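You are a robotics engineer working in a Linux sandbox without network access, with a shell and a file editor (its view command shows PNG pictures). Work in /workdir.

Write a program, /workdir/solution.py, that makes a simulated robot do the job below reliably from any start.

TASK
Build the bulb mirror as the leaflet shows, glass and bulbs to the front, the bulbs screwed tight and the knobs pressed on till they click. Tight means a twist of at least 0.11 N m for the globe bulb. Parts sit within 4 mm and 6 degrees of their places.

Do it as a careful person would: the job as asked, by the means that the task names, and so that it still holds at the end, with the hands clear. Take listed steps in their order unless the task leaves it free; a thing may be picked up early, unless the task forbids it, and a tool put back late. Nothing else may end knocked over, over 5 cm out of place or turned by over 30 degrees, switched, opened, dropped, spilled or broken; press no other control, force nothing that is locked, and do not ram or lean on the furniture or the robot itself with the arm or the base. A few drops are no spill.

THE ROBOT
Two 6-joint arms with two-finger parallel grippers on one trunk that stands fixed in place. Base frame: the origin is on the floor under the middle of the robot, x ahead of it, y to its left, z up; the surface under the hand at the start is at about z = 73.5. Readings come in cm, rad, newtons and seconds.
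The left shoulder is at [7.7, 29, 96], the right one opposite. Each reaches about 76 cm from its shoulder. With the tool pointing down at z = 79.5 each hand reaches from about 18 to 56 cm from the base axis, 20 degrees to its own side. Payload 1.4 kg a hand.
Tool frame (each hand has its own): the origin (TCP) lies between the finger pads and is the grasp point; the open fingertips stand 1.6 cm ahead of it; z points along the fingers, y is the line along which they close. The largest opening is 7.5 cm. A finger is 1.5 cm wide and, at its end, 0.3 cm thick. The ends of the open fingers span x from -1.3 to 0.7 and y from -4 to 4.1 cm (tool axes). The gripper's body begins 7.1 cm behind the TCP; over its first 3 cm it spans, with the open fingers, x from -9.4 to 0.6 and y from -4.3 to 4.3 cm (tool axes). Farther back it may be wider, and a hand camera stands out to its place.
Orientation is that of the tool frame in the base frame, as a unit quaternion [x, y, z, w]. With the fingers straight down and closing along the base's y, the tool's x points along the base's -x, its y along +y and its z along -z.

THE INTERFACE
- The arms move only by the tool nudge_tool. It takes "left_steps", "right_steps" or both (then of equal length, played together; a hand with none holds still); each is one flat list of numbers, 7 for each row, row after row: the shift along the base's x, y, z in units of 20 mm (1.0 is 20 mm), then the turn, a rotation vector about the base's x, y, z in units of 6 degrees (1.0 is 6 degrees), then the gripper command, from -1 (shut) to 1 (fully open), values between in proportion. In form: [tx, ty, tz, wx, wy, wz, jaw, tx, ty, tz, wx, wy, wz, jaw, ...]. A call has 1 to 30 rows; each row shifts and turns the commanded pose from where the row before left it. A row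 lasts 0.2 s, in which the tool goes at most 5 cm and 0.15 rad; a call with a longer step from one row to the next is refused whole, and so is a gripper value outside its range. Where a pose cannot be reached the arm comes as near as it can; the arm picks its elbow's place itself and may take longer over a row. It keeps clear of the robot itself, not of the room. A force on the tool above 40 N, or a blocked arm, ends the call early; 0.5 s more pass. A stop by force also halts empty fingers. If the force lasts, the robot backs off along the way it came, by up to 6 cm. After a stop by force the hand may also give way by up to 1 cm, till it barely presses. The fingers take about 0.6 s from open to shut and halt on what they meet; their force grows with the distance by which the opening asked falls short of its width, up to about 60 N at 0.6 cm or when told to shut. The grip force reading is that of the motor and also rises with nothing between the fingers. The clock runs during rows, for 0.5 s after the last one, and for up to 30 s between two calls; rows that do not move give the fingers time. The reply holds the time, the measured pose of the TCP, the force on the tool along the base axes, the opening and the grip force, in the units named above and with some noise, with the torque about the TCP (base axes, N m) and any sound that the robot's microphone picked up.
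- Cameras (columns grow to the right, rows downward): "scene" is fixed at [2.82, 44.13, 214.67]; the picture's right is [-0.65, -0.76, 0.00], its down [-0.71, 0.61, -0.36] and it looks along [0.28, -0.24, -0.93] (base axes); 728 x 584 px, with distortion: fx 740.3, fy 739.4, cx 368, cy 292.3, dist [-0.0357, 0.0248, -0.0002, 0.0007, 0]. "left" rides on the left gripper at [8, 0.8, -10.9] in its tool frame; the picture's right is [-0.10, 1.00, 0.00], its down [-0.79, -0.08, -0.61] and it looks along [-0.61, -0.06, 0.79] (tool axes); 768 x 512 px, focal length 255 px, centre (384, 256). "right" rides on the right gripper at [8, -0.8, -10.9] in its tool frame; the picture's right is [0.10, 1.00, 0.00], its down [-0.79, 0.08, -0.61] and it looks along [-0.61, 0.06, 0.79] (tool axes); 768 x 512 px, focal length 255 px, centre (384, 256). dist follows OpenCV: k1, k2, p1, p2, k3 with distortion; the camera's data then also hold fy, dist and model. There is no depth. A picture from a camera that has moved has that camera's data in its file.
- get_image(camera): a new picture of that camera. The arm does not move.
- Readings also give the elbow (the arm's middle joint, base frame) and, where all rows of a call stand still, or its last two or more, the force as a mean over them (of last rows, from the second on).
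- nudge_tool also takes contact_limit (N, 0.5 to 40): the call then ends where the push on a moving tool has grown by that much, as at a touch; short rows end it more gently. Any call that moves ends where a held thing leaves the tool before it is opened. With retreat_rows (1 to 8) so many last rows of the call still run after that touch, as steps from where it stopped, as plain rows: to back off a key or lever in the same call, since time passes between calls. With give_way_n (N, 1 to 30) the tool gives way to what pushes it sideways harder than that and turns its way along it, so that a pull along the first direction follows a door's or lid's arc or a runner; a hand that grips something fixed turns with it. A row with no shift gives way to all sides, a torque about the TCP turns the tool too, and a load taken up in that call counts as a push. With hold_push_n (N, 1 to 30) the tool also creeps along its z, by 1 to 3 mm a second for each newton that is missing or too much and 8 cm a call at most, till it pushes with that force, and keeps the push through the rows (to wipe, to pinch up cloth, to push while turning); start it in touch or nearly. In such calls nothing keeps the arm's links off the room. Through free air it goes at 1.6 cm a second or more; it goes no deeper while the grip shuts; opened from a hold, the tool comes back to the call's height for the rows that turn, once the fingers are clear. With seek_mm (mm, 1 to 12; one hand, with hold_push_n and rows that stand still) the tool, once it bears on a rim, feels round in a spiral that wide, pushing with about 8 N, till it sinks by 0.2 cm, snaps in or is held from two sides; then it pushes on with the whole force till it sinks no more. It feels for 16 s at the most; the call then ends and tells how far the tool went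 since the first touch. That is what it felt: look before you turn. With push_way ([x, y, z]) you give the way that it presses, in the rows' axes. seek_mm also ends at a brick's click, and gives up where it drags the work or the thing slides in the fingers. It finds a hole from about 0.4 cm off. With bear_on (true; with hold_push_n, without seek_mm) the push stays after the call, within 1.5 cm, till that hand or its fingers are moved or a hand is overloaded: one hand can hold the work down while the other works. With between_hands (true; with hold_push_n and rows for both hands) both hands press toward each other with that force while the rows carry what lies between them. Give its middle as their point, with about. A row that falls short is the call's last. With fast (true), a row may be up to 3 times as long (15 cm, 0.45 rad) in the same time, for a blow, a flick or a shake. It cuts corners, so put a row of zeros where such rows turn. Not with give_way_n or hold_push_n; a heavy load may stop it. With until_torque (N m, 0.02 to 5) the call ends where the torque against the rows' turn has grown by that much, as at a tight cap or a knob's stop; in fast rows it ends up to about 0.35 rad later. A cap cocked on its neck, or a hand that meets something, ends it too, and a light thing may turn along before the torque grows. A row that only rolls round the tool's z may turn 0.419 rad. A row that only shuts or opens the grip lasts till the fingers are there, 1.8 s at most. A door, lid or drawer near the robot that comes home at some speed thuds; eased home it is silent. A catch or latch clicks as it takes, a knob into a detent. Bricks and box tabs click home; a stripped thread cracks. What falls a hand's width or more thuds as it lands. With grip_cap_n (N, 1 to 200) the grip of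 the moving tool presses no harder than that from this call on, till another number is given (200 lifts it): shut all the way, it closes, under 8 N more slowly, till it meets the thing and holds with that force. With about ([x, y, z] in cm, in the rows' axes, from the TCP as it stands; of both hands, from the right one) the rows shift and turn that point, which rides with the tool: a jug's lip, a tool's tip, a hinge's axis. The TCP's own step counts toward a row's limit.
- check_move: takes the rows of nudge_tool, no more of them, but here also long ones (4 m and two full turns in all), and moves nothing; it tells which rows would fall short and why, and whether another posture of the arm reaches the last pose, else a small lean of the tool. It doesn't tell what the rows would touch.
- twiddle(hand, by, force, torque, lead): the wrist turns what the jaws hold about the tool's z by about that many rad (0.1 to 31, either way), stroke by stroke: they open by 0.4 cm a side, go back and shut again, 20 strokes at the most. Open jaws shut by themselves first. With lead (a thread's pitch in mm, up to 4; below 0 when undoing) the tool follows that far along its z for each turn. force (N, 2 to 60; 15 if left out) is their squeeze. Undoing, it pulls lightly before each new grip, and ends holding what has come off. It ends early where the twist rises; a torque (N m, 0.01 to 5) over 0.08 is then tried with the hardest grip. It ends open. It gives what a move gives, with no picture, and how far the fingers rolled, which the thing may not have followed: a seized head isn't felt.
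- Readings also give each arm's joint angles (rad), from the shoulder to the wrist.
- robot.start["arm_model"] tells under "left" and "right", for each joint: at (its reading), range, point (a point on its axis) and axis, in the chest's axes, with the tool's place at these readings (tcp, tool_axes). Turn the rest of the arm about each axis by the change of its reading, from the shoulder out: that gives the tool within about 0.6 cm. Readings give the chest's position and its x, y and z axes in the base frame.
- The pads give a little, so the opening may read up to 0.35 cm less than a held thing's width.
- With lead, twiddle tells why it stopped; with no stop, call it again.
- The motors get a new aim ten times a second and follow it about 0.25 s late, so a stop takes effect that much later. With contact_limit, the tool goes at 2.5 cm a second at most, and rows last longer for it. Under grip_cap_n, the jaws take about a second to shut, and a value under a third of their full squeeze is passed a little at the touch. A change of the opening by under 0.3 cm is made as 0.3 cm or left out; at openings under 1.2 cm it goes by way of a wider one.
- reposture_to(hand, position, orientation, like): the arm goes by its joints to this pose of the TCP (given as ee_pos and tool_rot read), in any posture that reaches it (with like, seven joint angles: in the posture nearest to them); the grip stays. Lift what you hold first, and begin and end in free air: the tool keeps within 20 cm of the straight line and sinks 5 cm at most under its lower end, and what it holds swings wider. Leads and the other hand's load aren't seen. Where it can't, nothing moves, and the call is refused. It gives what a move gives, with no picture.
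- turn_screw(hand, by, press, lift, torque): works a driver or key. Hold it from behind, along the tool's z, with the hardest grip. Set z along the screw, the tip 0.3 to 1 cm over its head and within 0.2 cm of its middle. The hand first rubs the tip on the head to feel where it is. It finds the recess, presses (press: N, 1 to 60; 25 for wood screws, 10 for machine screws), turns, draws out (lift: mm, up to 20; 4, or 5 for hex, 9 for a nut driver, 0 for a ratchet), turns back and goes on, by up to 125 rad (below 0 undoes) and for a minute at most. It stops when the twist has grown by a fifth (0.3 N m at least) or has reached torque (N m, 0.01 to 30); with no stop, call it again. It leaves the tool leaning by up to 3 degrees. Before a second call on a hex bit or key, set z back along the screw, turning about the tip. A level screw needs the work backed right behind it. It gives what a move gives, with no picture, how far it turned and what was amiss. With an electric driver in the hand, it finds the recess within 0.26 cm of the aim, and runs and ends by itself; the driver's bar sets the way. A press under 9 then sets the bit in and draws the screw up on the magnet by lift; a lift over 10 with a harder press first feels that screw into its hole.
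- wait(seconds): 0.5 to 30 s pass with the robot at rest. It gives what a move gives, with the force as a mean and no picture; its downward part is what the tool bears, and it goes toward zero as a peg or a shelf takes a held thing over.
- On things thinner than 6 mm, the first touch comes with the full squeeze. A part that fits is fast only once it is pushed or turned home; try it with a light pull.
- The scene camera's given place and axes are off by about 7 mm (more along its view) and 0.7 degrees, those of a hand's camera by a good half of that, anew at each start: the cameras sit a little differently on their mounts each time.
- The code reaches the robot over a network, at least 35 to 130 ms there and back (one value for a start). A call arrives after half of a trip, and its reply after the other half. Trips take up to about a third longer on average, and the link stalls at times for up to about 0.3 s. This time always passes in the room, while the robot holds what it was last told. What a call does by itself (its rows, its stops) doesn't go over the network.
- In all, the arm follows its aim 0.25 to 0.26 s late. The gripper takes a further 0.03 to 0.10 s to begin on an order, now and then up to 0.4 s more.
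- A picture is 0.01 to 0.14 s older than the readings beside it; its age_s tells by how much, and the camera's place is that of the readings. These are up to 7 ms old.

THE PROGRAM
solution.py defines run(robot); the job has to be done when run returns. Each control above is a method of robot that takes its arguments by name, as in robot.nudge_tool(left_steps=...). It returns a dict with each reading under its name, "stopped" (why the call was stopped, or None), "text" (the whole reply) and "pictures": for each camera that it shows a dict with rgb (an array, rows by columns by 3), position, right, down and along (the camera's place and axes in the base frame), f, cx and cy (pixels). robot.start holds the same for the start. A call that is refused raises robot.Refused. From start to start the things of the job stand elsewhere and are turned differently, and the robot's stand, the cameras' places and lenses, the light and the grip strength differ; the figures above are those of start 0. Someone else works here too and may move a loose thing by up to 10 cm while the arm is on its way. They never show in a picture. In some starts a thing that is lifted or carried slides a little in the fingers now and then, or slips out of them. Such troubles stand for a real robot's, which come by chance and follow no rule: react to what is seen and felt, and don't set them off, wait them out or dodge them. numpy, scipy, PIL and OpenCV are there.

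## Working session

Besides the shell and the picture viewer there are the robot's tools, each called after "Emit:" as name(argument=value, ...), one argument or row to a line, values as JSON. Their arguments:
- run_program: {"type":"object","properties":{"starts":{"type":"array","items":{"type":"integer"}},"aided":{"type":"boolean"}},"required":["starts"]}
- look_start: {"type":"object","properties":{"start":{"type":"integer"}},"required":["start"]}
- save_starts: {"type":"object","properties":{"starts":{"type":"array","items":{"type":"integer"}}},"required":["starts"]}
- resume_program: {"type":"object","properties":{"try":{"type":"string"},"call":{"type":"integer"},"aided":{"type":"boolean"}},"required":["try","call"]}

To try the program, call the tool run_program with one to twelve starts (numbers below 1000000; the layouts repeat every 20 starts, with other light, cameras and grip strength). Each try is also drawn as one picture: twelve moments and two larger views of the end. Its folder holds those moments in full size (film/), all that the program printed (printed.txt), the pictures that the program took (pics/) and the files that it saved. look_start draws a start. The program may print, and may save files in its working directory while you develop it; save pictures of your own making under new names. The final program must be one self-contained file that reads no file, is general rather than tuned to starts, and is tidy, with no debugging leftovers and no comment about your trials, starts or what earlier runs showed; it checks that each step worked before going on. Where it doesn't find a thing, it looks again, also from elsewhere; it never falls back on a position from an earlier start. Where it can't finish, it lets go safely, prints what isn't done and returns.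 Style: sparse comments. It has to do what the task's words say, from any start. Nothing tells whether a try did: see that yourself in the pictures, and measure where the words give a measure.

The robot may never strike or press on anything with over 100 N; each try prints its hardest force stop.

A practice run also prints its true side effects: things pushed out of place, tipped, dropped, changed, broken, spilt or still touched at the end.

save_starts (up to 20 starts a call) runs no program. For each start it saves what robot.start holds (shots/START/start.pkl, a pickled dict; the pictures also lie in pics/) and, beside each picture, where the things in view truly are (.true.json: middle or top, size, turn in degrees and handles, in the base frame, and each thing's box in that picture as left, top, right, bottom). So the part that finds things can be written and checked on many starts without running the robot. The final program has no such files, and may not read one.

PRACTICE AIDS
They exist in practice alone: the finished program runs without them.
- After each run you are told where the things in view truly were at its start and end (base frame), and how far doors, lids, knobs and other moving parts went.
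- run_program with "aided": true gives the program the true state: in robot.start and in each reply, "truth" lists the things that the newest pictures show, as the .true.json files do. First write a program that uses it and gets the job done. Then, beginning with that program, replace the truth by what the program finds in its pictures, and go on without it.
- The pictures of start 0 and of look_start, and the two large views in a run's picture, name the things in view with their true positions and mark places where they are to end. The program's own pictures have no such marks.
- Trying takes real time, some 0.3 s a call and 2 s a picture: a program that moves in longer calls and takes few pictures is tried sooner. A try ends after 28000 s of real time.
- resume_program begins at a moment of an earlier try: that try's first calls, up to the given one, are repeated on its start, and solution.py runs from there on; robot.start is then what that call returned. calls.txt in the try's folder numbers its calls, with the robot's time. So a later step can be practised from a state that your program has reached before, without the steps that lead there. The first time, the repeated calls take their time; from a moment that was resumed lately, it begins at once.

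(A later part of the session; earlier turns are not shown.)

```bash
cd /workdir && cat src/f_find.py src/g_grasp.py
```

```text
# ---------------------------------------------------------------- finding things

WHITE, WARM, DARK = range(3)
CONTRAST = (0.06, 0.08, 0.3)
CELL = 0.3


def border(tint, height, half_x, half_y, reach, centre=(0, 0)):
    """Four rows of spots inside a rectangle that have more of a tint than their partners outside."""
    sides = []
    for out, half, other in ((X, half_x, half_y), (Y, half_y, half_x), (-X, half_x, half_y), (-Y, half_y, half_x)):
        spots = centre + out[:2] * half + out[1::-1] * np.linspace(-0.7, 0.7, int(min(other + 1, 7)))[:, None] * other
        sides.append((tint, height, spots - out[:2] * reach, spots + out[:2] * reach))
    return sides


def blob(tint, height, inner, outer):
    out = rz(np.arange(0, 360, 30))[:, :2, 0]
    return [(tint, height, part * inner, part * outer) for part in np.split(out, 2)]


def dots(tint, height, centres, offsets):
    """Spots that have more of a tint than the places at the offsets from them."""
    centres, offsets = np.array(centres, float), np.array(offsets, float)
    return [(tint, height, np.repeat(centres, len(offsets), 0), (centres[:, None] + offsets).reshape(-1, 2))]


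def around(T, radius, heights):
    angle, z = grid(np.arange(8) * np.pi / 4, heights)
    return apply(T, np.c_[radius * np.cos(angle), radius * np.sin(angle), z])


def swapped(sides):
    return [(tint, height, outer, inner) for tint, height, inner, outer in sides]


class Pattern:
    """How a thing looks from above, the ways in which it can lie there, and the scores that prove it."""

    def __init__(self, sides, yaws, rests, least, fit, shades=(-9, 9)):
        self.sides, self.yaws, self.rests = sides, yaws, np.array(rests)
        self.least, self.fit, self.shades = least, fit, shades

    def proves(self, view, pose, fit):
        """Whether the edges fit, and a small part is as much darker than its surroundings as it should be."""
        body, floor = around(pose, 1.05, (0.3, 1.0, 1.7)), around(move(pose[:3, 3]), 2.8, [0.5])
        body, floor = (sample(view.tint(DARK), project(view.arm.camera(), points)[0]) for points in (body, floor))
        return fit > self.fit and self.shades[0] < np.percentile(body, 72) - np.median(floor) < self.shades[1]

    def scan(self, view, low, high, strictness=1):
        """The best places of the pattern between two corners of the table, as rows of score, x, y and yaw."""
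        camera, margin = view.arm.camera(), int(max(norm(np.vstack(s[2:])).max() for s in self.sides) / CELL) + 2
        x, y = (np.arange(a - margin * CELL, b + margin * CELL, CELL) for a, b in zip(low, high))
        maps = {}
        for tint, height in {side[:2] for side in self.sides}:
            uv, depth = project(camera, np.stack(np.broadcast_arrays(x[:, None], y, TABLE + height), 2))
            hidden = (depth < 2) | (depth > 70) | (sample(view.mask, uv) > 0)
            maps[tint, height] = np.where(hidden, np.float32('nan'), sample(view.tint(tint), uv) / CONTRAST[tint])
        rows, columns = len(x) - 2 * margin, len(y) - 2 * margin
        best, best_yaw = np.full((rows, columns), -1, np.float32), np.zeros((rows, columns))
        for yaw in self.yaws:
            means = []
            for tint, height, *spots in self.sides:
                total, seen = 0, maps[tint, height]
                for (i, j), (k, m) in np.rint(np.stack(spots, 1) @ rz(yaw)[:2, :2].T / CELL).astype(int) + margin:
                    step = seen[i:i + rows, j:j + columns] - seen[k:k + rows, m:m + columns]
                    total = total + cv2.patchNaNs(step / (abs(step) + 1), 0.1)
                means.append(total / len(spots[0]))
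            score = 0.7 * np.mean(means, 0) + 0.3 * np.min(means, 0)
            best_yaw[score > best] = yaw
            best = np.maximum(best, score)
        best = cv2.GaussianBlur(best, (0, 0), 1)
        i, j = np.nonzero((best == cv2.dilate(best, np.ones((7, 7)))) & (best > strictness * self.least))
        places = np.c_[best[i, j], x[i + margin], y[j + margin], best_yaw[i, j]]
        return places[np.argsort(-places[:, 0])]


def patterns():
    half_turn, full_turn, facing = np.arange(0, 180, 3), np.arange(0, 360, 4), np.arange(-132, -47, 3)
    rim = swapped(border(WARM, 1.2, 13, 16, 1.1))
    card = border(WARM, 1.85, 9.9, 6.25, 0.8, (0, -1.75)) + border(WARM, 2.6, 11.2, 1.7, 0.8, (0, 11.5))[::2]
    nests = dots(WHITE, 5.0, np.array(NESTS)[:, :2, 3], [(-3.3, 0), (3.3, 0)])
    rail = border(WHITE, 3.4, 12.3, 1.8, 0.6) + swapped(dots(WHITE, 4.3, [(-4, 0), (4, 0)], [(-2.8, 0), (2.8, 0)]))
    post = border(WHITE, 3.4, 9.1, 1.8, 0.6) + swapped(dots(WHITE, 4.3, [(-2.3, 0), (5.3, 0)], [(-2.8, 0), (2.6, 0)]))
    lying, ends = ry(90) @ move(0, 0, -9.1), rz([0, 180])
    return {'bulb tray': [Pattern(rim[::2] + card + nests * 2, facing, [EYE], 0.36, 0.48)],
            'base': [Pattern(border(WHITE, BASE_TOP, 14.5, 6, 0.9), half_turn, rz([0, 180]), 0.5, 0.72)],
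            'frame tray': [Pattern(rim, facing, [EYE], 0.4, 0.72)],
            'rail': [Pattern(rail, half_turn, [move(0, 0, 1.5) @ rx(-90)], 0.53, 0.64),
                     Pattern(border(WHITE, 4.0, 12.3, 1.5, 0.6), half_turn, ends @ move(0, 0, 1.8), 0.5, 0.66)],
            'post': [Pattern(post, full_turn, [move(0, 0, 1.5) @ rx(-90) @ lying], 0.5, 0.63),
                     Pattern(border(WHITE, 4.2, 9.1, 1.6, 0.7), half_turn,
                             [T @ move(0, 0, z) @ rx(roll) @ lying for T in ends for z, roll in ((1.8, 0), (1.8, 180), (2.8, 90))],
                             0.5, 0.66)],
            'knob': [Pattern(blob(DARK, 2.1, 1.1, 2.7), [0], [EYE], 0.25, 0.72, (0.62, 9))],
            'finial': [Pattern(blob(WARM, 2.4, 0.5, 2.2), [0], [EYE], 0.65, 0.49, (-9, 0.6))],
            'bulb': [Pattern(blob(WHITE, 5.0, 1.3, 3.0), [0], [move(0, 0, 4.58)], 0.5, 0.7)]}


PATTERNS = patterns()


def over(tray, points, inset=0.0):
    return (abs(apply(inv(tray.pose()), points)[..., :2]) + inset < (13, 16)).all(-1)


def centre_of(thing):
    return Z * {'post': 9, 'pane': 8, 'knob': 1, 'finial': 1.6}.get(thing.kind, 0)


class Finder(Rig):
    """Finds things of which the place isn't known."""

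    def __init__(self, robot):
        super().__init__(robot)
        self.area = np.array([(15, -62), (72, 76)], float)
        self.bulb_tray, self.base, self.frame_tray = map(self.belief.add, ('bulb tray', 'base', 'frame tray'))
        self.trays = [self.bulb_tray, self.frame_tray]

    def loose(self, *kinds):
        return [t for t in self.belief.things if t.known and t.parent in (None, *self.trays) and t.kind in kinds]

    def floor_at(self, points):
        """Height of the table, or of a tray's floor, under points."""
        return TABLE + TRAY_FLOOR * sum(over(tray, points) for tray in self.trays if tray.known)

    def bed(self, thing, x, y, yaw):
        """The plane on which a thing rests; a long one that has fallen may bridge a tray's rim."""
        T = move(x, y, TABLE) @ rz(yaw)
        if thing.kind.endswith('tray'):
            return T
        if not thing.fallen or thing.kind in SMALL:
            return move(x, y, self.floor_at(T[:3, 3])) @ rz(yaw)
        u = np.linspace(0.1, 12.3 if thing.kind == 'rail' else 9.1, 40)
        points = apply(T, np.r_[-u, u][:, None] * X)
        rims = sum(over(tray, points) & ~over(tray, points, 0.6) for tray in self.trays)
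        behind, ahead = np.split(self.floor_at(points) + (RIM_TOP - TRAY_FLOOR) * rims, 2)
        slope = (ahead - behind[:, None]) / (u + u[:, None])
        height = ahead - slope * u
        return move(x, y, height.max()) @ rz(yaw) @ ry(-np.arctan(slope.flat[height.argmax()]) / DEG)

    def load_trays(self):
        for thing, tray in itertools.product(self.loose(*HANDLING), self.trays):
            if thing.parent is None and over(tray, apply(thing.pose(), centre_of(thing))):
                self.belief.adopt(thing, tray)

    def suppose(self, view, thing, pose, centre):
        """Takes a thing to lie where the picture suggests; its place is tied to the camera's errors."""
        belief, rough = self.belief, 1 + 3 * thing.fallen
        belief.put(thing, None, pose, spread((8, 8, 0.06 * rough), (0.3 * rough, 0.3 * rough, 15)), move(centre))
        sight = unit(centre - view.arm.camera()[:3, 3])
        A = np.vstack([np.c_[np.eye(3) - np.outer(sight, sight), np.zeros((3, 3))] / 0.3, np.r_[0, 0, 0, sight] / 0.035])
        A = A @ adjoint(move(-centre) @ pose) / np.sqrt(rough)
        belief.update(belief.relative(thing, view.arm), A.T @ A, np.zeros(6))

    def candidates(self, view, thing, low, high):
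        """Rows of merit, pose and centre of the ways in which a thing may lie in a picture."""
        belief, eye, options = self.belief, view.arm.camera()[:3, 3], []
        riders = [t for t in belief.things if t.known and t.parent is thing]
        others = [t for t in belief.things if t.known and t not in riders and not thing.kind.endswith('tray')]
        tall = np.vstack([TRUNK] + [t.boxes()[5 * t.kind.endswith('tray'):] for t in others])
        P, parent, local = belief.P.copy(), thing.parent, thing.local
        for pattern in PATTERNS[thing.kind][:None if thing.fallen else 1]:
            tried = 0
            for score, x, y, yaw in pattern.scan(view, low, high, 0.7 if riders or thing.fallen else 1)[:50]:
                centre = np.array([x, y, TABLE + pattern.sides[0][1]])
                poses = self.bed(thing, x, y, yaw) @ pattern.rests
                poses = poses[room_for(poses, thing.shape.probes, tall) > -0.7]
                if riders:
                    poses = poses[(poses[:, :3, 0] @ local[:3, 0] > 0.5) & (norm(poses[:, :3, 3] - local[:3, 3]) < 16)]
                if thing is self.frame_tray and self.bulb_tray.known:
                    poses = poses[norm(poses[:, :3, 3] - self.bulb_tray.pose()[:3, 3]) > 24]
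                if tried == (8 if thing.kind in SMALL else 4) or not len(poses) or blocked(eye, centre[None], tall, np.zeros(len(tall)))[0]:
                    continue
                tried += 1
                for pose in poses:
                    self.suppose(view, thing, pose, centre)
                    found, *more = (belief.match(view, t) for t in [thing] + riders)
                    belief.P, thing.known = P.copy(), False
                    if not (found and found.good):
                        continue
                    matches = [m for m in [found, *more] if m]
                    fit = np.average([m.score for m in matches], weights=[m.size for m in matches])
                    shift = move(*(pose[:3, :3] @ found.twist[:3])[:2] * (thing.kind in SMALL), 0)
                    if (riders and fit > 0.5 or pattern.proves(view, shift @ pose, fit)) \
                            and room_for(shift @ pose, thing.shape.probes, tall) > -0.7:
                        options.append((score + fit + 0.3 * (pattern is PATTERNS[thing.kind][0]), shift @ pose, apply(shift, centre)))
        thing.parent, thing.local = parent, local
        return options

    def find(self, view, thing, place=None):
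        """Searches a picture for a thing, everywhere or close to a place."""
        middle, reach = (view.arm.camera()[:2, 3], 45) if place is None else (place[:2], 4)
        low, high = np.maximum(self.area[0], middle - reach), np.minimum(self.area[1], middle + reach)
        options = self.candidates(view, thing, low, high) if (high - low > 1).all() else []
        if options:
            self.suppose(view, thing, *max(options, key=lambda option: option[0])[1:])
            for _ in range(2):
                view.matches.update(self.belief.observe(view, [thing]))
        return bool(options)


# ---------------------------------------------------------------- grasps and seats

class Handling:
    """How one kind of part is held, and how it slides down its z to get home."""

    def __init__(self, kind, grasps, costs, widths, firm, twins, stroke, keys):
        body = hand_spheres(0)
        clear = room_for(grasps, body[body[:, 3] > 1.5], Thing(kind).boxes()) > 0.2
        self.grasps, self.costs, self.twins, self.stroke = grasps[clear], costs[clear], twins, stroke
        self.widths, self.firm = (np.broadcast_to(values, len(grasps))[clear] for values in (widths, firm))
        self.keys, self.width, self.pairs = np.array(keys, float), np.max(widths), None

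    def pairings(self):
        """Which grasps (rows) leave room for a second hand to come into which others (columns)."""
        if self.pairs is None:
            first, second = hand_spheres(self.width), hand_spheres(self.width + 2)
            count = len(self.grasps)
            centres, reach = placed(self.grasps, first).reshape(-1, 3), np.tile(first[:, 3], count)[:, None] + second[:, 3]
            self.pairs = np.zeros((count, count), bool)
            for j in np.flatnonzero(self.firm):
                gaps = [cdist(centres, spot) - reach for spot in placed(self.grasps[j] @ move(0, 0, [0, -3]), second)]
                self.pairs[:, j] = np.min(gaps, 0).reshape(count, -1).min(1) > 0
        return self.pairs


def fingertip_depth(tilt, ahead=1.6):
    return ahead * np.cos(tilt * DEG) + 1.0 * abs(np.sin(tilt * DEG))


def handlings():
    spins, table = rz(np.arange(0, 360, 15)), {}
    z, side, tilt, flip = grid((8.5, 10.6, 13), (0, -90, 90, 180), np.arange(-40, 51, 10), (0, 180))
    z, side, tilt, flip = (v[(side == 0) | (z == 10.6)] for v in (z, side, tilt, flip))
    table['post'] = Handling('post', move(0, 0, z) @ rz(90 + side) @ move(-0.5, 0, 0) @ ry(90 + tilt) @ rz(flip),
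                             0.12 * abs(z - 10) + abs(tilt - 20) / 100, np.where(side % 180, 3.0, 3.6), True, EYE[None],
                             POCKET_DEPTH, [(-1.8, 0, 0), (1.8, 0, 0)])
    x, edge, tilt, flip = grid((0, -2, 2), (0, -90), np.arange(-40, 41, 10), (0, 180))
    x, edge, tilt, flip = (v[(edge == 0) | (x == 0)] for v in (x, edge, tilt, flip))
    table['rail'] = Handling('rail', rx(edge) @ move(x, -fingertip_depth(tilt) - 0.05, 0) @ rz(tilt) @ rx(-90) @ rz(flip),
                             0.15 * abs(x) + abs(tilt) / 60, np.where(edge, 3.0, 3.6), True, ry([0, 180]),
                             STUD_TOP - POST_TOP, [(-POCKET_X, 0, -1.8), (POCKET_X, 0, -1.8)])
    x, depth, tilt, flip = grid(np.arange(-7.5, 8, 2.5), (0.4, 2.0, 3.6), np.arange(-40, 41, 10), (0, 180))
    table['pane'] = Handling('pane', move(x, 0, PANE_HEIGHT - depth) @ ry(180 + tilt) @ rz(flip),
                             0.1 * abs(x) + abs(tilt) / 150 + depth / 20, 0.4, True, EYE[None], PANE_HEIGHT + 0.1,
                             [(-PANE_WIDTH / 2, 0, 0), (PANE_WIDTH / 2, 0, 0)])
    tilt = np.arange(-30, 31, 10)
    table['bulb'] = Handling('bulb', ry(180 + tilt), abs(tilt) / 25, 4.0, True, spins, THREAD, [(0, 0, -BULB_TIP)])
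    high, aside, tilt = grid((0, 1), (0, -0.3, 0.3), np.arange(-50, 41, 10))
    high, aside, tilt = (v[(aside == 0) | (high == 1) & (abs(tilt) < 25)] for v in (high, aside, tilt))
    tips = move(aside, 0, 0.4 + fingertip_depth(tilt, 0.8)) @ ry(180 + tilt) @ move(0.2, 0, -0.8)
    costs = high + abs(aside) + abs(tilt) / 80
    table['knob'] = Handling('knob', move(0, 0, 0.4 * high) @ tips, costs, 2.4, high == 0, spins,
                             SHAFT_TOP - BASE_TOP, [(0, 0, 0)])
    table['finial'] = Handling('finial', move(0, 0, 0.85 * high) @ tips, costs, 2.1, aside == 0, spins, 1.3, [(0, 0, 0)])
    return table


def hand_spheres(gap):
    rows = arm_spheres(gap)
    rows = rows[rows[:, 0] == 6]
    return np.c_[rows[:, 1:4], rows[:, 4] + rows[:, 5]]


def stack(*poses):
    return np.stack(np.broadcast_arrays(*poses), -3)


def longest_run(ok):
    """Along the first axis, the length of the longest cyclic run of True and the index where it ends."""
    runs, run = [], np.zeros(ok.shape[1:], int)
    for row in np.concatenate([ok, ok]):
        run = (run + 1) * row
        runs.append(np.minimum(run, len(ok)))
    return np.max(runs, 0), np.argmax(runs, 0) % len(ok)


THREAD, PITCH, TURNS = 1.3, 0.282, 2
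HANDLING = handlings()
SPARE = {'post': 2.0, 'rail': 2.0, 'pane': 2.2, 'bulb': 1.6, 'knob': 1.0, 'finial': 1.0}
LIFT, WALL, RIM, LEAN = 4, 2.25, 0.5, rx(4)


class Seat:
    """A place in the mirror, in the frame of its base; hosts are the seats of the parts that carry it."""

    def __init__(self, kind, local, hosts=()):
        self.kind, self.local, self.hosts, self.how = kind, local, hosts, HANDLING[kind]
        self.thing, self.done, self.turned, self.tried, self.misfits = None, False, 0, [], 0
        self.poses = self.free = None

    def boxes(self):
        return Thing(self.kind).boxes(self.local)

    def approach(self, grasps):
        """Tool poses at, before and behind the seat, for each twin and grasp."""
        T = self.local @ self.how.twins[:, None] @ grasps
        heights = np.linspace(0, self.how.stroke + 1.8, 2 + int(self.how.stroke / 3))[1:]
        return stack(T, T @ move(0, 0, -3), *[move(self.local[:3, 2] * h) @ T for h in heights])

    def prepare(self, boxes):
        """Finds which twins and grasps keep the hand clear of the mirror."""
        self.poses = self.approach(self.how.grasps)
        self.free = (room_for(self.poses, hand_spheres(self.how.width + 0.8), boxes).min(-1) > 0.1) & self.how.firm

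    def merit(self, ease):
        """Merit of each grasp and its best twin, from the ease of each twin (first axis) and grasp."""
        if self.kind != 'bulb':
            return ease.max(0) - self.how.costs, ease.argmax(0)
        length, end = longest_run(ease > 0)
        return np.interp(length, (4, 5, 7, 10), (-9, 0.3, 1.45, 1.85)) - self.how.costs, end


def mirror_seats():
    """The leaflet's steps in their order."""
    foot = BASE_TOP - POCKET_DEPTH
    posts = [Seat('post', move(x, POCKET_Y, foot)) for x in (POCKET_X, -POCKET_X)]
    rail = Seat('rail', move(0, POCKET_Y, foot + POST_TOP + 1.8), posts)
    seats = posts + [Seat('pane', move(0, POCKET_Y + GROOVE_Y, BASE_TOP), posts), rail]
    seats += [Seat('finial', post.local @ move(0, 0, POST_TOP + 3.6), [post]) for post in posts]
    seats += [Seat('knob', move(x, SHAFT_Y, BASE_TOP)) for x in (-SHAFT_X, SHAFT_X)]
    sockets = [(post, T) for T in SOCKETS['post'] for post in posts[::-1]] + [(rail, T) for T in SOCKETS['rail']]
    seats += [Seat('bulb', host.local @ T @ move(0, 0, BULB_TIP - THREAD), [host]) for host, T in sockets]
    boxes = [Thing('base').boxes(), fixed_box((-50, -50, -9), (50, 50, 0))]
    for seat in seats:
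        seat.prepare(np.vstack(boxes))
        boxes.append(seat.boxes())
    return seats


def wall_handles():
    """Tool poses on the walls of the base's empty pockets, and their costs."""
    x, way, tilt, flip = grid((-1, 1), (0, 1), (-20, -10, 0, 10, 20), (0, 180))
    T = move(np.where(way, 13.4 * x, POCKET_X * x), np.where(way, POCKET_Y, 4.85), BASE_TOP + 0.45) @ rz(90 * way)
    return T @ ry(180 + tilt) @ rz(flip) @ move(0.45, 0, 0), abs(tilt) / 40


def rim_handles():
    x, tilt, flip = grid((0, -1.5, 1.5, -3, 3, -5, 5, -7.5, 7.5), (-20, 0, 20), (0, 180))
    T = move(x, -15.8, TRAY_FLOOR + 0.35 + fingertip_depth(tilt)) @ ry(180 + tilt) @ rz(flip) @ move(0.3, 0, 0)
    return T, abs(x) / 5 + abs(tilt) / 40


def fingertip_handles():
    """Tool poses whose shut fingertips touch a face that looks along -x, low down, and their costs."""
    pitch, lean, roll = grid((12, 25, 38, 50), (0, -20, 20), np.arange(0, 360, 45))
    pitch, lean, roll = (v[(pitch > 30) | (abs(wrap(roll)) > 50)] for v in (pitch, lean, roll))
    reach = abs(np.cos(roll * DEG) * np.cos(pitch * DEG)) + 0.35 * abs(np.sin(roll * DEG))
    T = move(-reach, 0, 1.1 + 0.6 * fingertip_depth(pitch) - 0.96 * np.cos(pitch * DEG)) @ rx(lean)
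    return T @ tool((0, 0, 0), 0, pitch, roll) @ move(0.3, 0, -1.6), pitch / 100 + abs(lean) / 60


def pushes(friction_lever=11.0, stride=0.7):
    """Places on the base's sides, with x pointing inward, and the arcs along which a push there slides it."""
    sides = [(x, -6 * k, 90 * k) for k in (1, -1) for x in np.linspace(-12.8, 12.8, 9)]
    sides += [(-14.5 * k, y, 90 - 90 * k) for k in (1, -1) for y in (-4, 0, 4)]
    x, y, yaw = np.repeat(sides, 3, 0).T
    force = rz(yaw + np.tile((0, -10, 10), len(sides)))[:, :3, 0]
    spin = (x * force[:, 1] - y * force[:, 0]) / friction_lever ** 2
    share = stride / norm(force + spin[:, None] * np.c_[-y, x, 0 * x])
    half = rz(spin * share / 2 / DEG)
    step = half @ move(force * share[:, None]) @ half
    return move(x, y, 0) @ rz(yaw), np.stack([np.linalg.matrix_power(step, k) for k in range(27)], 1)


PUSH_PLACES, PUSH_ARCS = pushes()
STANDOFF = move(-0.9, 0, 0)


def ease_of(room, free=0.6):
    return np.where((room > 3) & (free > 0.1), np.minimum(free, 0.6) + np.minimum(room, 12) / 10, -9)


def comfort(rig, arm, poses, boxes, gap, load=None, wanted=True):
    """How well the arm does at all of these poses (last axis); below 0 where it can't."""
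    q = arm.solve(poses)
    room = np.where(wanted, joint_room(q).min(-1), -9)
    free = np.full(room.shape, -9.0)
    free[room > 3] = rig.clearance(arm, q[room > 3], boxes, gap, load).reshape(-1, q.shape[-2]).min(1)
    return ease_of(room, free)


def in_slot(thing):
    return thing.kind == 'pane' and isinstance(thing.parent, Thing) and thing.parent.kind == 'bulb tray'


def pick_pose(thing):
    """Where a thing is gripped; wide fingers sweep the pane toward the robot, within the play of its slot."""
    return thing.parent.pose() @ move(thing.local[:3, 3]) @ LEAN if in_slot(thing) else thing.pose()


def spare_for(thing):
    return 6.0 if in_slot(thing) else SPARE[thing.kind]


def rate_picks(rig, arm, thing, pose=None, ignore=(), avoid=()):
    """Ease of each twin and grasp of a part where it lies; in a tight corner the fingers may come very close."""
    how, pose = HANDLING[thing.kind], pick_pose(thing) if pose is None else pose
    T = pose @ how.twins[:, None] @ how.grasps
    poses = stack(T, T @ move(0, 0, -2), T @ move(0, 0, -4), move(Z * LIFT) @ T)
    boxes = [rig.obstacles(arm, [thing, *ignore], other_arm=False), *avoid] + [thing.boxes(pose)] * (thing.kind != 'pane')
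    ease = comfort(rig, arm, poses, np.vstack(boxes), how.width + spare_for(thing))
    for brush in (0.1, 0.25) * (thing.kind != 'pane'):
        if ease.max() < 0:
            ease = np.minimum(comfort(rig, arm, poses, padded(np.vstack(boxes), -brush), how.width + 0.9), 0.3)
    return ease


def vantages(rig, arm, points, boxes, blinds, near, count):
    """Free joint readings from which the arm's camera sees the points, with the share seen and the eye."""
    rng, middle = rig.belief.rng, points.mean(0)
    q = rng.uniform(LOW, HIGH, (count, 6))
    T = rz(heading(middle - arm.shoulder[:3, 3]) + rng.normal(0, 15, count)) @ ry(rng.uniform(-10, 115, count)) \
        @ turn(2, q[:, 4] - np.pi / 2) @ turn(0, q[:, 5]) @ FLANGE @ arm.mount
    pixel = np.c_[rng.uniform(130, 640, count), rng.uniform(70, 260, count)]
    pixel[:, 1] = np.where(abs(pixel[:, 0] - CENTRE[0]) < 190, 35 + pixel[:, 1] / 2, pixel[:, 1])
    sight = unit(np.c_[(pixel - CENTRE) / FOCAL, np.ones(count)])
    T[:, :3, 3] = middle - (T[:, :3, :3] @ sight[..., None])[..., 0] * rng.uniform(*near, (count, 1))
    q = arm.solve(T @ inv(arm.mount))
    keep = np.flatnonzero((joint_room(q) > 5) & (T[:, 2, 3] > TABLE + 6))[:900]
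    thing = rig.held(arm)
    keep = keep[rig.clearance(arm, q[keep], boxes, load=thing and (thing, thing.local)) > 1.4][:250]
    mask, seen = hand_mask(arm.mount, arm.gap), []
    for camera in T[keep]:
        uv, depth = project(camera, points)
        seen.append(((depth > 0) & (sample(mask, uv) == 0)
                     & ~blocked(camera[:3, 3], points, blinds, np.full(len(blinds), -0.1))).mean())
    return q[keep], np.array(seen), T[keep, :3, 3]
```

```bash
cd /workdir && cat src/h_plan.py
```

```text
# ---------------------------------------------------------------- planning

FOOTPRINT = np.c_[np.stack(grid(np.linspace(-13.5, 13.5, 15), np.linspace(-5, 5, 6), [1.6]), 1), np.full(90, 1.3)]


def best_sequence(values, first, trips, tolls):
    """The column for each row that gives the most value less the costs of the first trip and the later ones."""
    total, choices = values[-1], []
    for row, toll in zip(values[-2::-1], tolls[::-1]):
        onward = total - toll * trips
        total = row + onward.max(1)
        choices.append(onward.argmax(1))
    plan = [(total - first).argmax()]
    for choice in choices[::-1]:
        plan.append(choice[plan[-1]])
    return plan


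class Planner(Finder):
    """Chooses hands, grasps and where the mirror stands."""

    def __init__(self, robot):
        super().__init__(robot)
        self.seats, self.front_edge, self.middle, self.homes, self.flaws = mirror_seats(), None, None, {}, []

    def group(self, thing):
        return [t for t in self.belief.things if t.known and thing in (t, t.parent)]

    def mirror(self):
        return self.group(self.base)

    def free_arms(self):
        return [arm for arm in self.belief.arms if not self.held(arm)]

    def seat_pose(self, seat):
        """Where a seat truly is, given how the parts that carry it stand."""
        hosts = [host.thing.pose() @ inv(host.local) for host in seat.hosts] or [self.base.pose()]
        if len(hosts) == 1:
            return hosts[0] @ seat.local
        keys = apply(seat.local, seat.how.keys + Z * seat.how.stroke)
        a, b = apply(hosts[1], keys[0]), apply(hosts[0], keys[1])
        return move((a + b) / 2) @ rz(heading(b - a)) @ move(-keys.mean(0)) @ seat.local

    def mirror_boxes(self, stand, filled):
        return shifted(stand, np.vstack([self.base.boxes(EYE)] + [seat.boxes() for seat in filled]))

    def rate_seat(self, arm, seat, stand=None, grasp=None):
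        """Ease of each twin and grasp at a seat, with the earlier seats filled."""
        stand = self.base.pose() if stand is None else stand
        before = self.seats[:self.seats.index(seat)]
        gone = self.loose(*{s.kind for s in before if not s.done} - {seat.kind}) + [seat.thing]
        boxes = np.vstack([self.obstacles(arm, gone + self.mirror(), other_arm=False), self.mirror_boxes(stand, before)])
        poses, wanted = (seat.poses, seat.free) if grasp is None else (seat.approach(grasp[None]), True)
        return comfort(self, arm, stand @ poses, boxes, seat.how.width + 0.8, wanted=wanted)

    def offset(self, tray):
        return norm(difference(tray.pose(), self.homes[tray])[:2]) if tray in self.homes else 0

    def pulls(self, thing):
        """The distances by which the tray of a large part can be drawn toward the robot."""
        tray = thing.parent
        if tray is None or thing.kind in SMALL:
            return [0]
        most = min(10.5 - self.offset(tray), tray.pose()[0, 3] - 38)
        return np.linspace(0, most, int(most / 3.6) + 2) if most > 1.5 else [0]

    def supply_costs(self, thing, ignore=(), pull=None):
        """For each arm, what it costs to get a part into each grasp."""
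        if pull is None:
            each = [self.supply_costs(thing, ignore, pull) for pull in self.pulls(thing)]
            return {arm: np.min([costs[arm] for costs in each], 0) for arm in self.belief.arms}
        how, carrier, costs = HANDLING[thing.kind], thing.parent or thing, {}
        home = carrier.local
        carrier.local = home @ move(0, -pull, 0)
        ease = {arm: rate_picks(self, arm, thing, ignore=ignore).max(0) for arm in self.belief.arms}
        carrier.local = home
        direct = {arm: np.where(ease[arm] > 0, np.maximum(1.4 - ease[arm], 0) / 2, 20) for arm in ease}
        for arm in self.belief.arms:
            if thing.kind in SMALL or thing.kind == 'rail':
                regrasp = 1.0 + direct[arm].min() if thing.kind != 'rail' else 20
            else:
                regrasp = np.where(how.pairings(), (2.3 + 0.2 * how.costs + direct[self.other(arm)])[:, None], 20).min(0)
            costs[arm] = np.minimum(direct[arm], regrasp) + (0.4 + pull / 40) * (pull > 0)
        return costs

    def supplies(self, seats):
        """The supply costs for each of the coming seats, with the easiest parts used first."""
        costs, gone = [], []
        for kind, group in itertools.groupby(seats, lambda seat: seat.kind):
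            parts, count = self.loose(kind), len(list(group))
            each = sorted((self.supply_costs(thing, gone) for thing in parts),
                          key=lambda cost: sum(c.mean() for c in cost.values()))
            costs += (each + [{arm: np.zeros(1) for arm in self.belief.arms}] * count)[:count]
            gone += parts
        return costs

    def stands(self, ignore):
        """Poses of the base on the free table between the trays."""
        x, y, yaw = grid(self.front_edge + np.arange(6, 34, 2), self.middle + np.arange(-10, 11, 2),
                         np.arange(-60, 61, 10))
        T = move(x, y, TABLE) @ rz(yaw - 90)
        parts = [t.boxes() for t in self.loose('post', 'rail')] + [TRUNK]
        return T[self.fits(T, ignore, 0.8) & (room_for(T, FOOTPRINT, np.vstack(parts)) > 2.8)]

    def leeway(self, T, ignore=()):
        """Free space round the base at each of the poses T, wherever the trays may yet be slid."""
        boxes = [self.obstacles(None, [*self.mirror(), *ignore], other_arm=False)[1:], TRUNK]
        boxes += [tray.boxes(home) for tray, home in self.homes.items()]
        boxes += [part.parent.boxes(part.parent.pose() @ move(0, -max(self.pulls(part)), 0))
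                  for part in self.loose('pane', 'rail') if part.parent]
        return np.minimum(room_for(T, FOOTPRINT, np.vstack(boxes)), T[..., 0, 3] - self.front_edge - 4.5)

    def fits(self, T, ignore, berth):
        return self.leeway(T, ignore) > berth

    def presentable(self, T):
        """Whether the mirror may be left there: facing the robot, and all on the table."""
        return (abs(heading(T[:, :3, 1])) < 36) & (placed(T, FOOTPRINT)[..., 0].min(-1) > self.front_edge - 0.5)

    def reach_merits(self, seat, supply, T):
        """How well a seat is served at each stand, going by the arms' reach alone."""
        best = np.full(len(T), -9.0)
        for arm in self.belief.arms:
            free = seat.free & (supply[arm] < 5)
            poses = (inv(arm.root) @ T)[:, None, None] @ seat.poses[free]
            cramped = ((poses @ inv(FLANGE))[..., :3, 3] < (23, 99, 92)).all(-1)
            room = joint_room(inverse(arm.side, poses) - arm.errors[0]) - 2 - 99 * cramped
            ease = np.full((len(T),) + free.shape, -9.0)
            ease[:, free] = ease_of(room.min(-1))
            best = np.maximum(best, (seat.merit(ease.swapaxes(0, 1))[0] - supply[arm]).max(1))
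        return best

    def stand_merit(self, seat, supply, stand, wary):
        """How well a seat is served at one stand; wary, it marks down what is only just possible."""
        merit = -9
        for arm in self.belief.arms:
            ease = self.rate_seat(arm, seat, stand)
            merit = max(merit, (seat.merit(ease - wary * np.clip(2.5 * (1.2 - ease), 0, 1.2))[0] - supply[arm]).max())
        return min(merit + 1.5, 1) if seat.kind in ('knob', 'finial') else merit

    def choose_stand(self, seats):
        """Plans where the base stands for each coming seat; gives the way to the first stand and the seats it serves."""
        small, here, bare = self.loose(*SMALL), self.base.pose(), not self.seats[0].done
        T = self.stands(small)
        T = np.concatenate([[here], T[norm(planar(inv(here) @ T)) > 1.3]])
        supplies, merits = self.supplies(seats), np.ones((len(seats), len(T)))
        for row, seat, supply in zip(merits, seats, supplies):
            if seat.kind not in ('knob', 'finial'):
                allowed = np.flatnonzero(self.presentable(T) | (seat.kind != 'bulb'))
                row[:] = -9
                for part in np.array_split(allowed, len(allowed) // 100 + 1):
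                    row[part] = self.reach_merits(seat, supply, T[part])
        trips = 1.2 + cdist(T[:, :2, 3], T[:, :2, 3]) / 30 + 1.2 * cdist(T[:, :2, 0], T[:, :2, 0])
        first = trips[0] * (0.35 if bare else 1.3)
        trips, first = (costs + 0.7 * ~self.fits(T, [], 0.8) for costs in (trips, first))
        np.fill_diagonal(trips, 0)
        first[0] = 0.8 * seats[0].misfits
        checked = merits < -2
        for attempt in range(90):
            values = np.where(merits > -2, merits + (0.1 + attempt / 100) * checked, -30)
            plan = best_sequence(values, first, trips, [1.3 + 2 * (a.kind == b.kind) for a, b in zip(seats, seats[1:])])
            count = leading(np.diff(plan) == 0) + 1
            fresh = [(i, k) for i, k in enumerate(plan[:count if attempt > 15 else None]) if not checked[i, k]]
            for i, k in fresh:
                checked[i, k], merits[i, k] = True, self.stand_merit(seats[i], supplies[i], T[k], k > 0 or bare)
            if not fresh and merits[0, plan[0]] > -2:
                way = self.drag_way(T[plan[0]], small) if plan[0] else T[:1]
                if way is not None and (plan[0] == 0 or self.can_move(way)):
                    return way, seats[:count]
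                first[plan[0]] = 99
        raise NoPlan(f'there is no place for the mirror from which a {seats[0].kind} can be fitted')

    def can_move(self, way):
        """Whether a hand can set the base on its way: by a grip while it is bare, else by a push."""
        if self.seats[0].done:
            return self.plan_push(way[-1]) is not None
        return self.choose_handle(self.base, way, *wall_handles(), WALL + 1.2)[2] >= min(4, len(way))

    def drag_way(self, goal, ignore):
        """Close poses along which the base can slide to a goal, or None."""
        start, rng = level(self.base.pose()), self.belief.rng
        yaw = wrap(heading(goal[:3, 0]) - heading(start[:3, 0]))
        best, berth = None, min(self.leeway(start, ignore) - 0.2, 0.1)
        for attempt in range(60):
            centres = [start[:3, 3], goal[:3, 3]]
            shares = [0, 1]
            if attempt:
                via = np.r_[max(goal[0, 3] + rng.normal(0, 4), self.front_edge + 6), self.middle + rng.normal(0, 2), TABLE]
                centres[1:1], shares[1:1] = [via, via], [rng.random() * 0.3, 1 - rng.random() * 0.3]
            knots = np.c_[centres, np.array(shares) * yaw / 4]
            knots = np.vstack([knots[:1]] + [subdivide(a, b, 0.7)[1:] for a, b in zip(knots, knots[1:])])
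            way = move(knots[:, :3]) @ rz(heading(start[:3, 0]) + knots[:, 3] * 4)
            if self.fits(way[2:], ignore, berth).all():
                cost = len(way) + 30 * (not self.fits(way[2:], [], 0.1).all()) \
                    + 20 * (not self.fits(way[4:], ignore, 0.7).all() if len(way) > 4 else 0)
                if best is None or cost < best[0]:
                    best = cost, way
                if cost == len(way) and not attempt:
                    break

    def choose_handle(self, thing, way, handles, costs, opening, berth=0.0, bent=()):
        """The arm and the tool pose on the base or tray that follow a way farthest, and how many poses that is."""
        riders = np.vstack([t.boxes(EYE if t is thing else t.local) for t in self.group(thing)])
        riders = padded(np.delete(riders, 0 if thing is self.base else 2, 0), berth)
        poses, options = stack(handles, handles @ move(0, 0, -4), *bent), []
        for arm in self.free_arms():
            boxes = self.obstacles(arm, self.group(thing), other_arm=False)
            count, least, going = np.zeros(len(handles), int), np.full(len(handles), 9.0), True
            for i in sorted({*range(0, len(way), 3), len(way) - 1}):
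                near = np.vstack([boxes, shifted(way[i], riders)])
                ease = comfort(self, arm, way[i] @ poses, near, opening, wanted=going)
                going = ease > 0
                count[going], least[going] = i + 1, np.minimum(least, ease)[going]
            score = count / len(way) * 8 + least * (count > 0) - costs
            options.append((score.max(), arm, handles[score.argmax()], count[score.argmax()]))
        return max(options, key=lambda option: option[0])[1:]

    def rate_push(self, start, k, length=None):
        """Arm, tool pose just off the base and the number of strides for which push k is possible."""
        way = start @ PUSH_ARCS[k, :length]
        way = way[:1 + leading(self.fits(way[1:], [], min(self.leeway(start) - 0.1, 0.6)))]
        handles, costs = fingertip_handles()
        # Under load the soft wrist runs ahead of the fingertips.
        ready, bent = PUSH_PLACES[k] @ STANDOFF @ handles, PUSH_PLACES[k] @ move(Z * 1.5) @ ry(9) @ move(-Z * 1.5) @ handles
        arm, handle, count = self.choose_handle(self.base, way, ready, costs, 0, 0.6, [bent])
        return arm, handle, max(count - 1, 0)

    def plan_push(self, goal):
        """Index and length of the first of two pushes that bring the base nearest to a goal; None if none gains."""
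        start, ends = level(self.base.pose()), PUSH_ARCS[:, 1:]
        rest, strides = planar(inv(start @ ends) @ goal), np.arange(ends.shape[1]) + 1
        effort = 1.1 + strides / 30 + 9 * (strides < 3)
        second = cdist(rest.reshape(-1, 3), planar(ends).reshape(-1, 3)).reshape(ends.shape[:2] * 2) + effort
        # What has gone too far away can hardly be pushed back.
        first = effort + np.maximum((start @ ends)[..., 0, 3] - max(start[0, 3], goal[0, 3], 45), 0)
        tried = set()
        for _ in range(250):
            costs = np.minimum(second.min((2, 3)), norm(rest)) + first
            k, i = np.unravel_index(costs.argmin(), costs.shape)
            m, j = np.unravel_index(second[k, i].argmin(), ends.shape[:2])
            if costs[k, i] > norm(planar(inv(start) @ goal)):
                break
            if k not in tried:
                tried.add(k)
                first[k, self.rate_push(start, k)[2]:] = 99
                continue
            if second[k, i, m, j] >= norm(rest[k, i]):
                return k, i + 2
            count = min(self.rate_push(move(beyond, 0, 0) @ start @ ends[k, i], m)[2] for beyond in (0, 1.3))
            if count > j:
                return k, i + 2
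            alike = norm(planar(inv(ends[k, i]) @ ends)) < 2.5
            second[alike, m if count else slice(m - m % 3, m - m % 3 + 3), count:] += 5
        return None

    def tray_pull(self, thing, arm, merit):
        """How far a part's tray has to come forward for the part to be gripped well."""
        return max(self.pulls(thing), key=lambda pull: (merit - self.supply_costs(thing, pull=pull)[arm]).max())

    def choose_part(self, seat):
        """The part and the arm for a seat, with the merit of each grasp there; None where nothing serves."""
        merits = {arm: seat.merit(self.rate_seat(arm, seat))[0] for arm in self.belief.arms}
        options = []
        for thing in self.loose(seat.kind):
            for arm, costs in self.supply_costs(thing).items():
                score = (merits[arm] - costs).max()
                if score > -2:
                    options.append((score - 0.8 * seat.tried.count((thing, arm)), thing, arm, merits[arm]))
        return max(options, key=lambda option: option[0])[1:] if options else None

    def plan_handover(self, thing, arm, merit, gives):
        """The giver's grasp, this hand's grasp and the pose in which a part changes hands."""
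        how, giver, rng = HANDLING[thing.kind], self.other(arm), self.belief.rng
        boxes = np.vstack([self.obstacles(arm, [thing], other_arm=False), TRUNK])
        pairs = np.argwhere(how.pairings() & (gives > -6)[:, None] & (merit > -2))
        count = 2500
        for i, j in pairs[np.argsort(-gives[pairs[:, 0]] - merit[pairs[:, 1]])][:80]:
            tilt = 14 if thing.kind == 'pane' else 60
            T = move(rng.uniform((27, -20, 86), (52, 25, 104), (count, 3))) @ rz(rng.uniform(0, 360, count)) \
                @ rx(rng.normal(0, tilt, count)) @ ry(rng.normal(0, tilt, count)) @ move(-centre_of(thing))
            q = [hand.solve(T[:, None] @ G @ move(0, 0, [0, -4])) for hand, G in zip((giver, arm), how.grasps[[i, j]])]
            room = np.minimum(joint_room(q[0]).min(1), joint_room(q[1]).min(1))
            order = np.argsort(-np.minimum(room, 14) - 40 * T[:, 2, 2] * (thing.kind == 'pane'))
            for k in order[room[order] > 6][:60]:
                if room_for(T[k], thing.shape.probes, boxes) > 2.5 \
                        and self.clearance(giver, q[0][k], boxes[:-2]).min() > 1.5 \
                        and self.clearance(arm, q[1][k], boxes[:-2]).min() > 1.5 \
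                        and self.clearance(arm, q[1][k], giver.boxes(q[0][k, 0], 1), how.width + 2).min() > 0.4:
                    return i, j, T[k]
        raise NoPlan(f'the {thing.kind} cannot be passed from hand to hand')

    def plan_relay(self, thing, arm, carries, merit=None, avoid=()):
        """A grasp with which to move a small part, and a free spot from which a grasp of merit can take it."""
        how, rng, count = HANDLING[thing.kind], self.belief.rng, 600
        boxes = np.vstack([self.obstacles(arm, [thing], other_arm=False), TRUNK, *avoid])
        spots = np.c_[self.front_edge + rng.uniform(3, 34, count), self.middle + arm.side * rng.uniform(-12, 46, count),
                      np.full(count, TABLE)]
        spots[:, 2] = self.floor_at(spots)
        free = room_for(move(spots), np.array([[0, 0, 1.5, 1.2]]), boxes[boxes[:, 11] + boxes[:, 14] > TABLE + 1])
        spots = spots[free > 2]
        options = []
        for spot in spots[np.argsort(norm(spots - thing.pose()[:3, 3]))][::max(1, len(spots) // 24)]:
            there = rate_picks(self, arm, thing, move(spot), avoid=avoid[-1:])
            carry = carries + there.max(0)
            score = carry.max() + (0 if merit is None else (there.max(0) + merit).max())
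            options.append((score - 0.025 * len(options), carry.argmax(), move(spot) @ how.twins[there[:, carry.argmax()].argmax()]))
        best = max(options, key=lambda option: option[0], default=[-9])
        if best[0] < -2:
            raise NoPlan(f'there is no free spot for the {thing.kind}')
        return best[1:]
```

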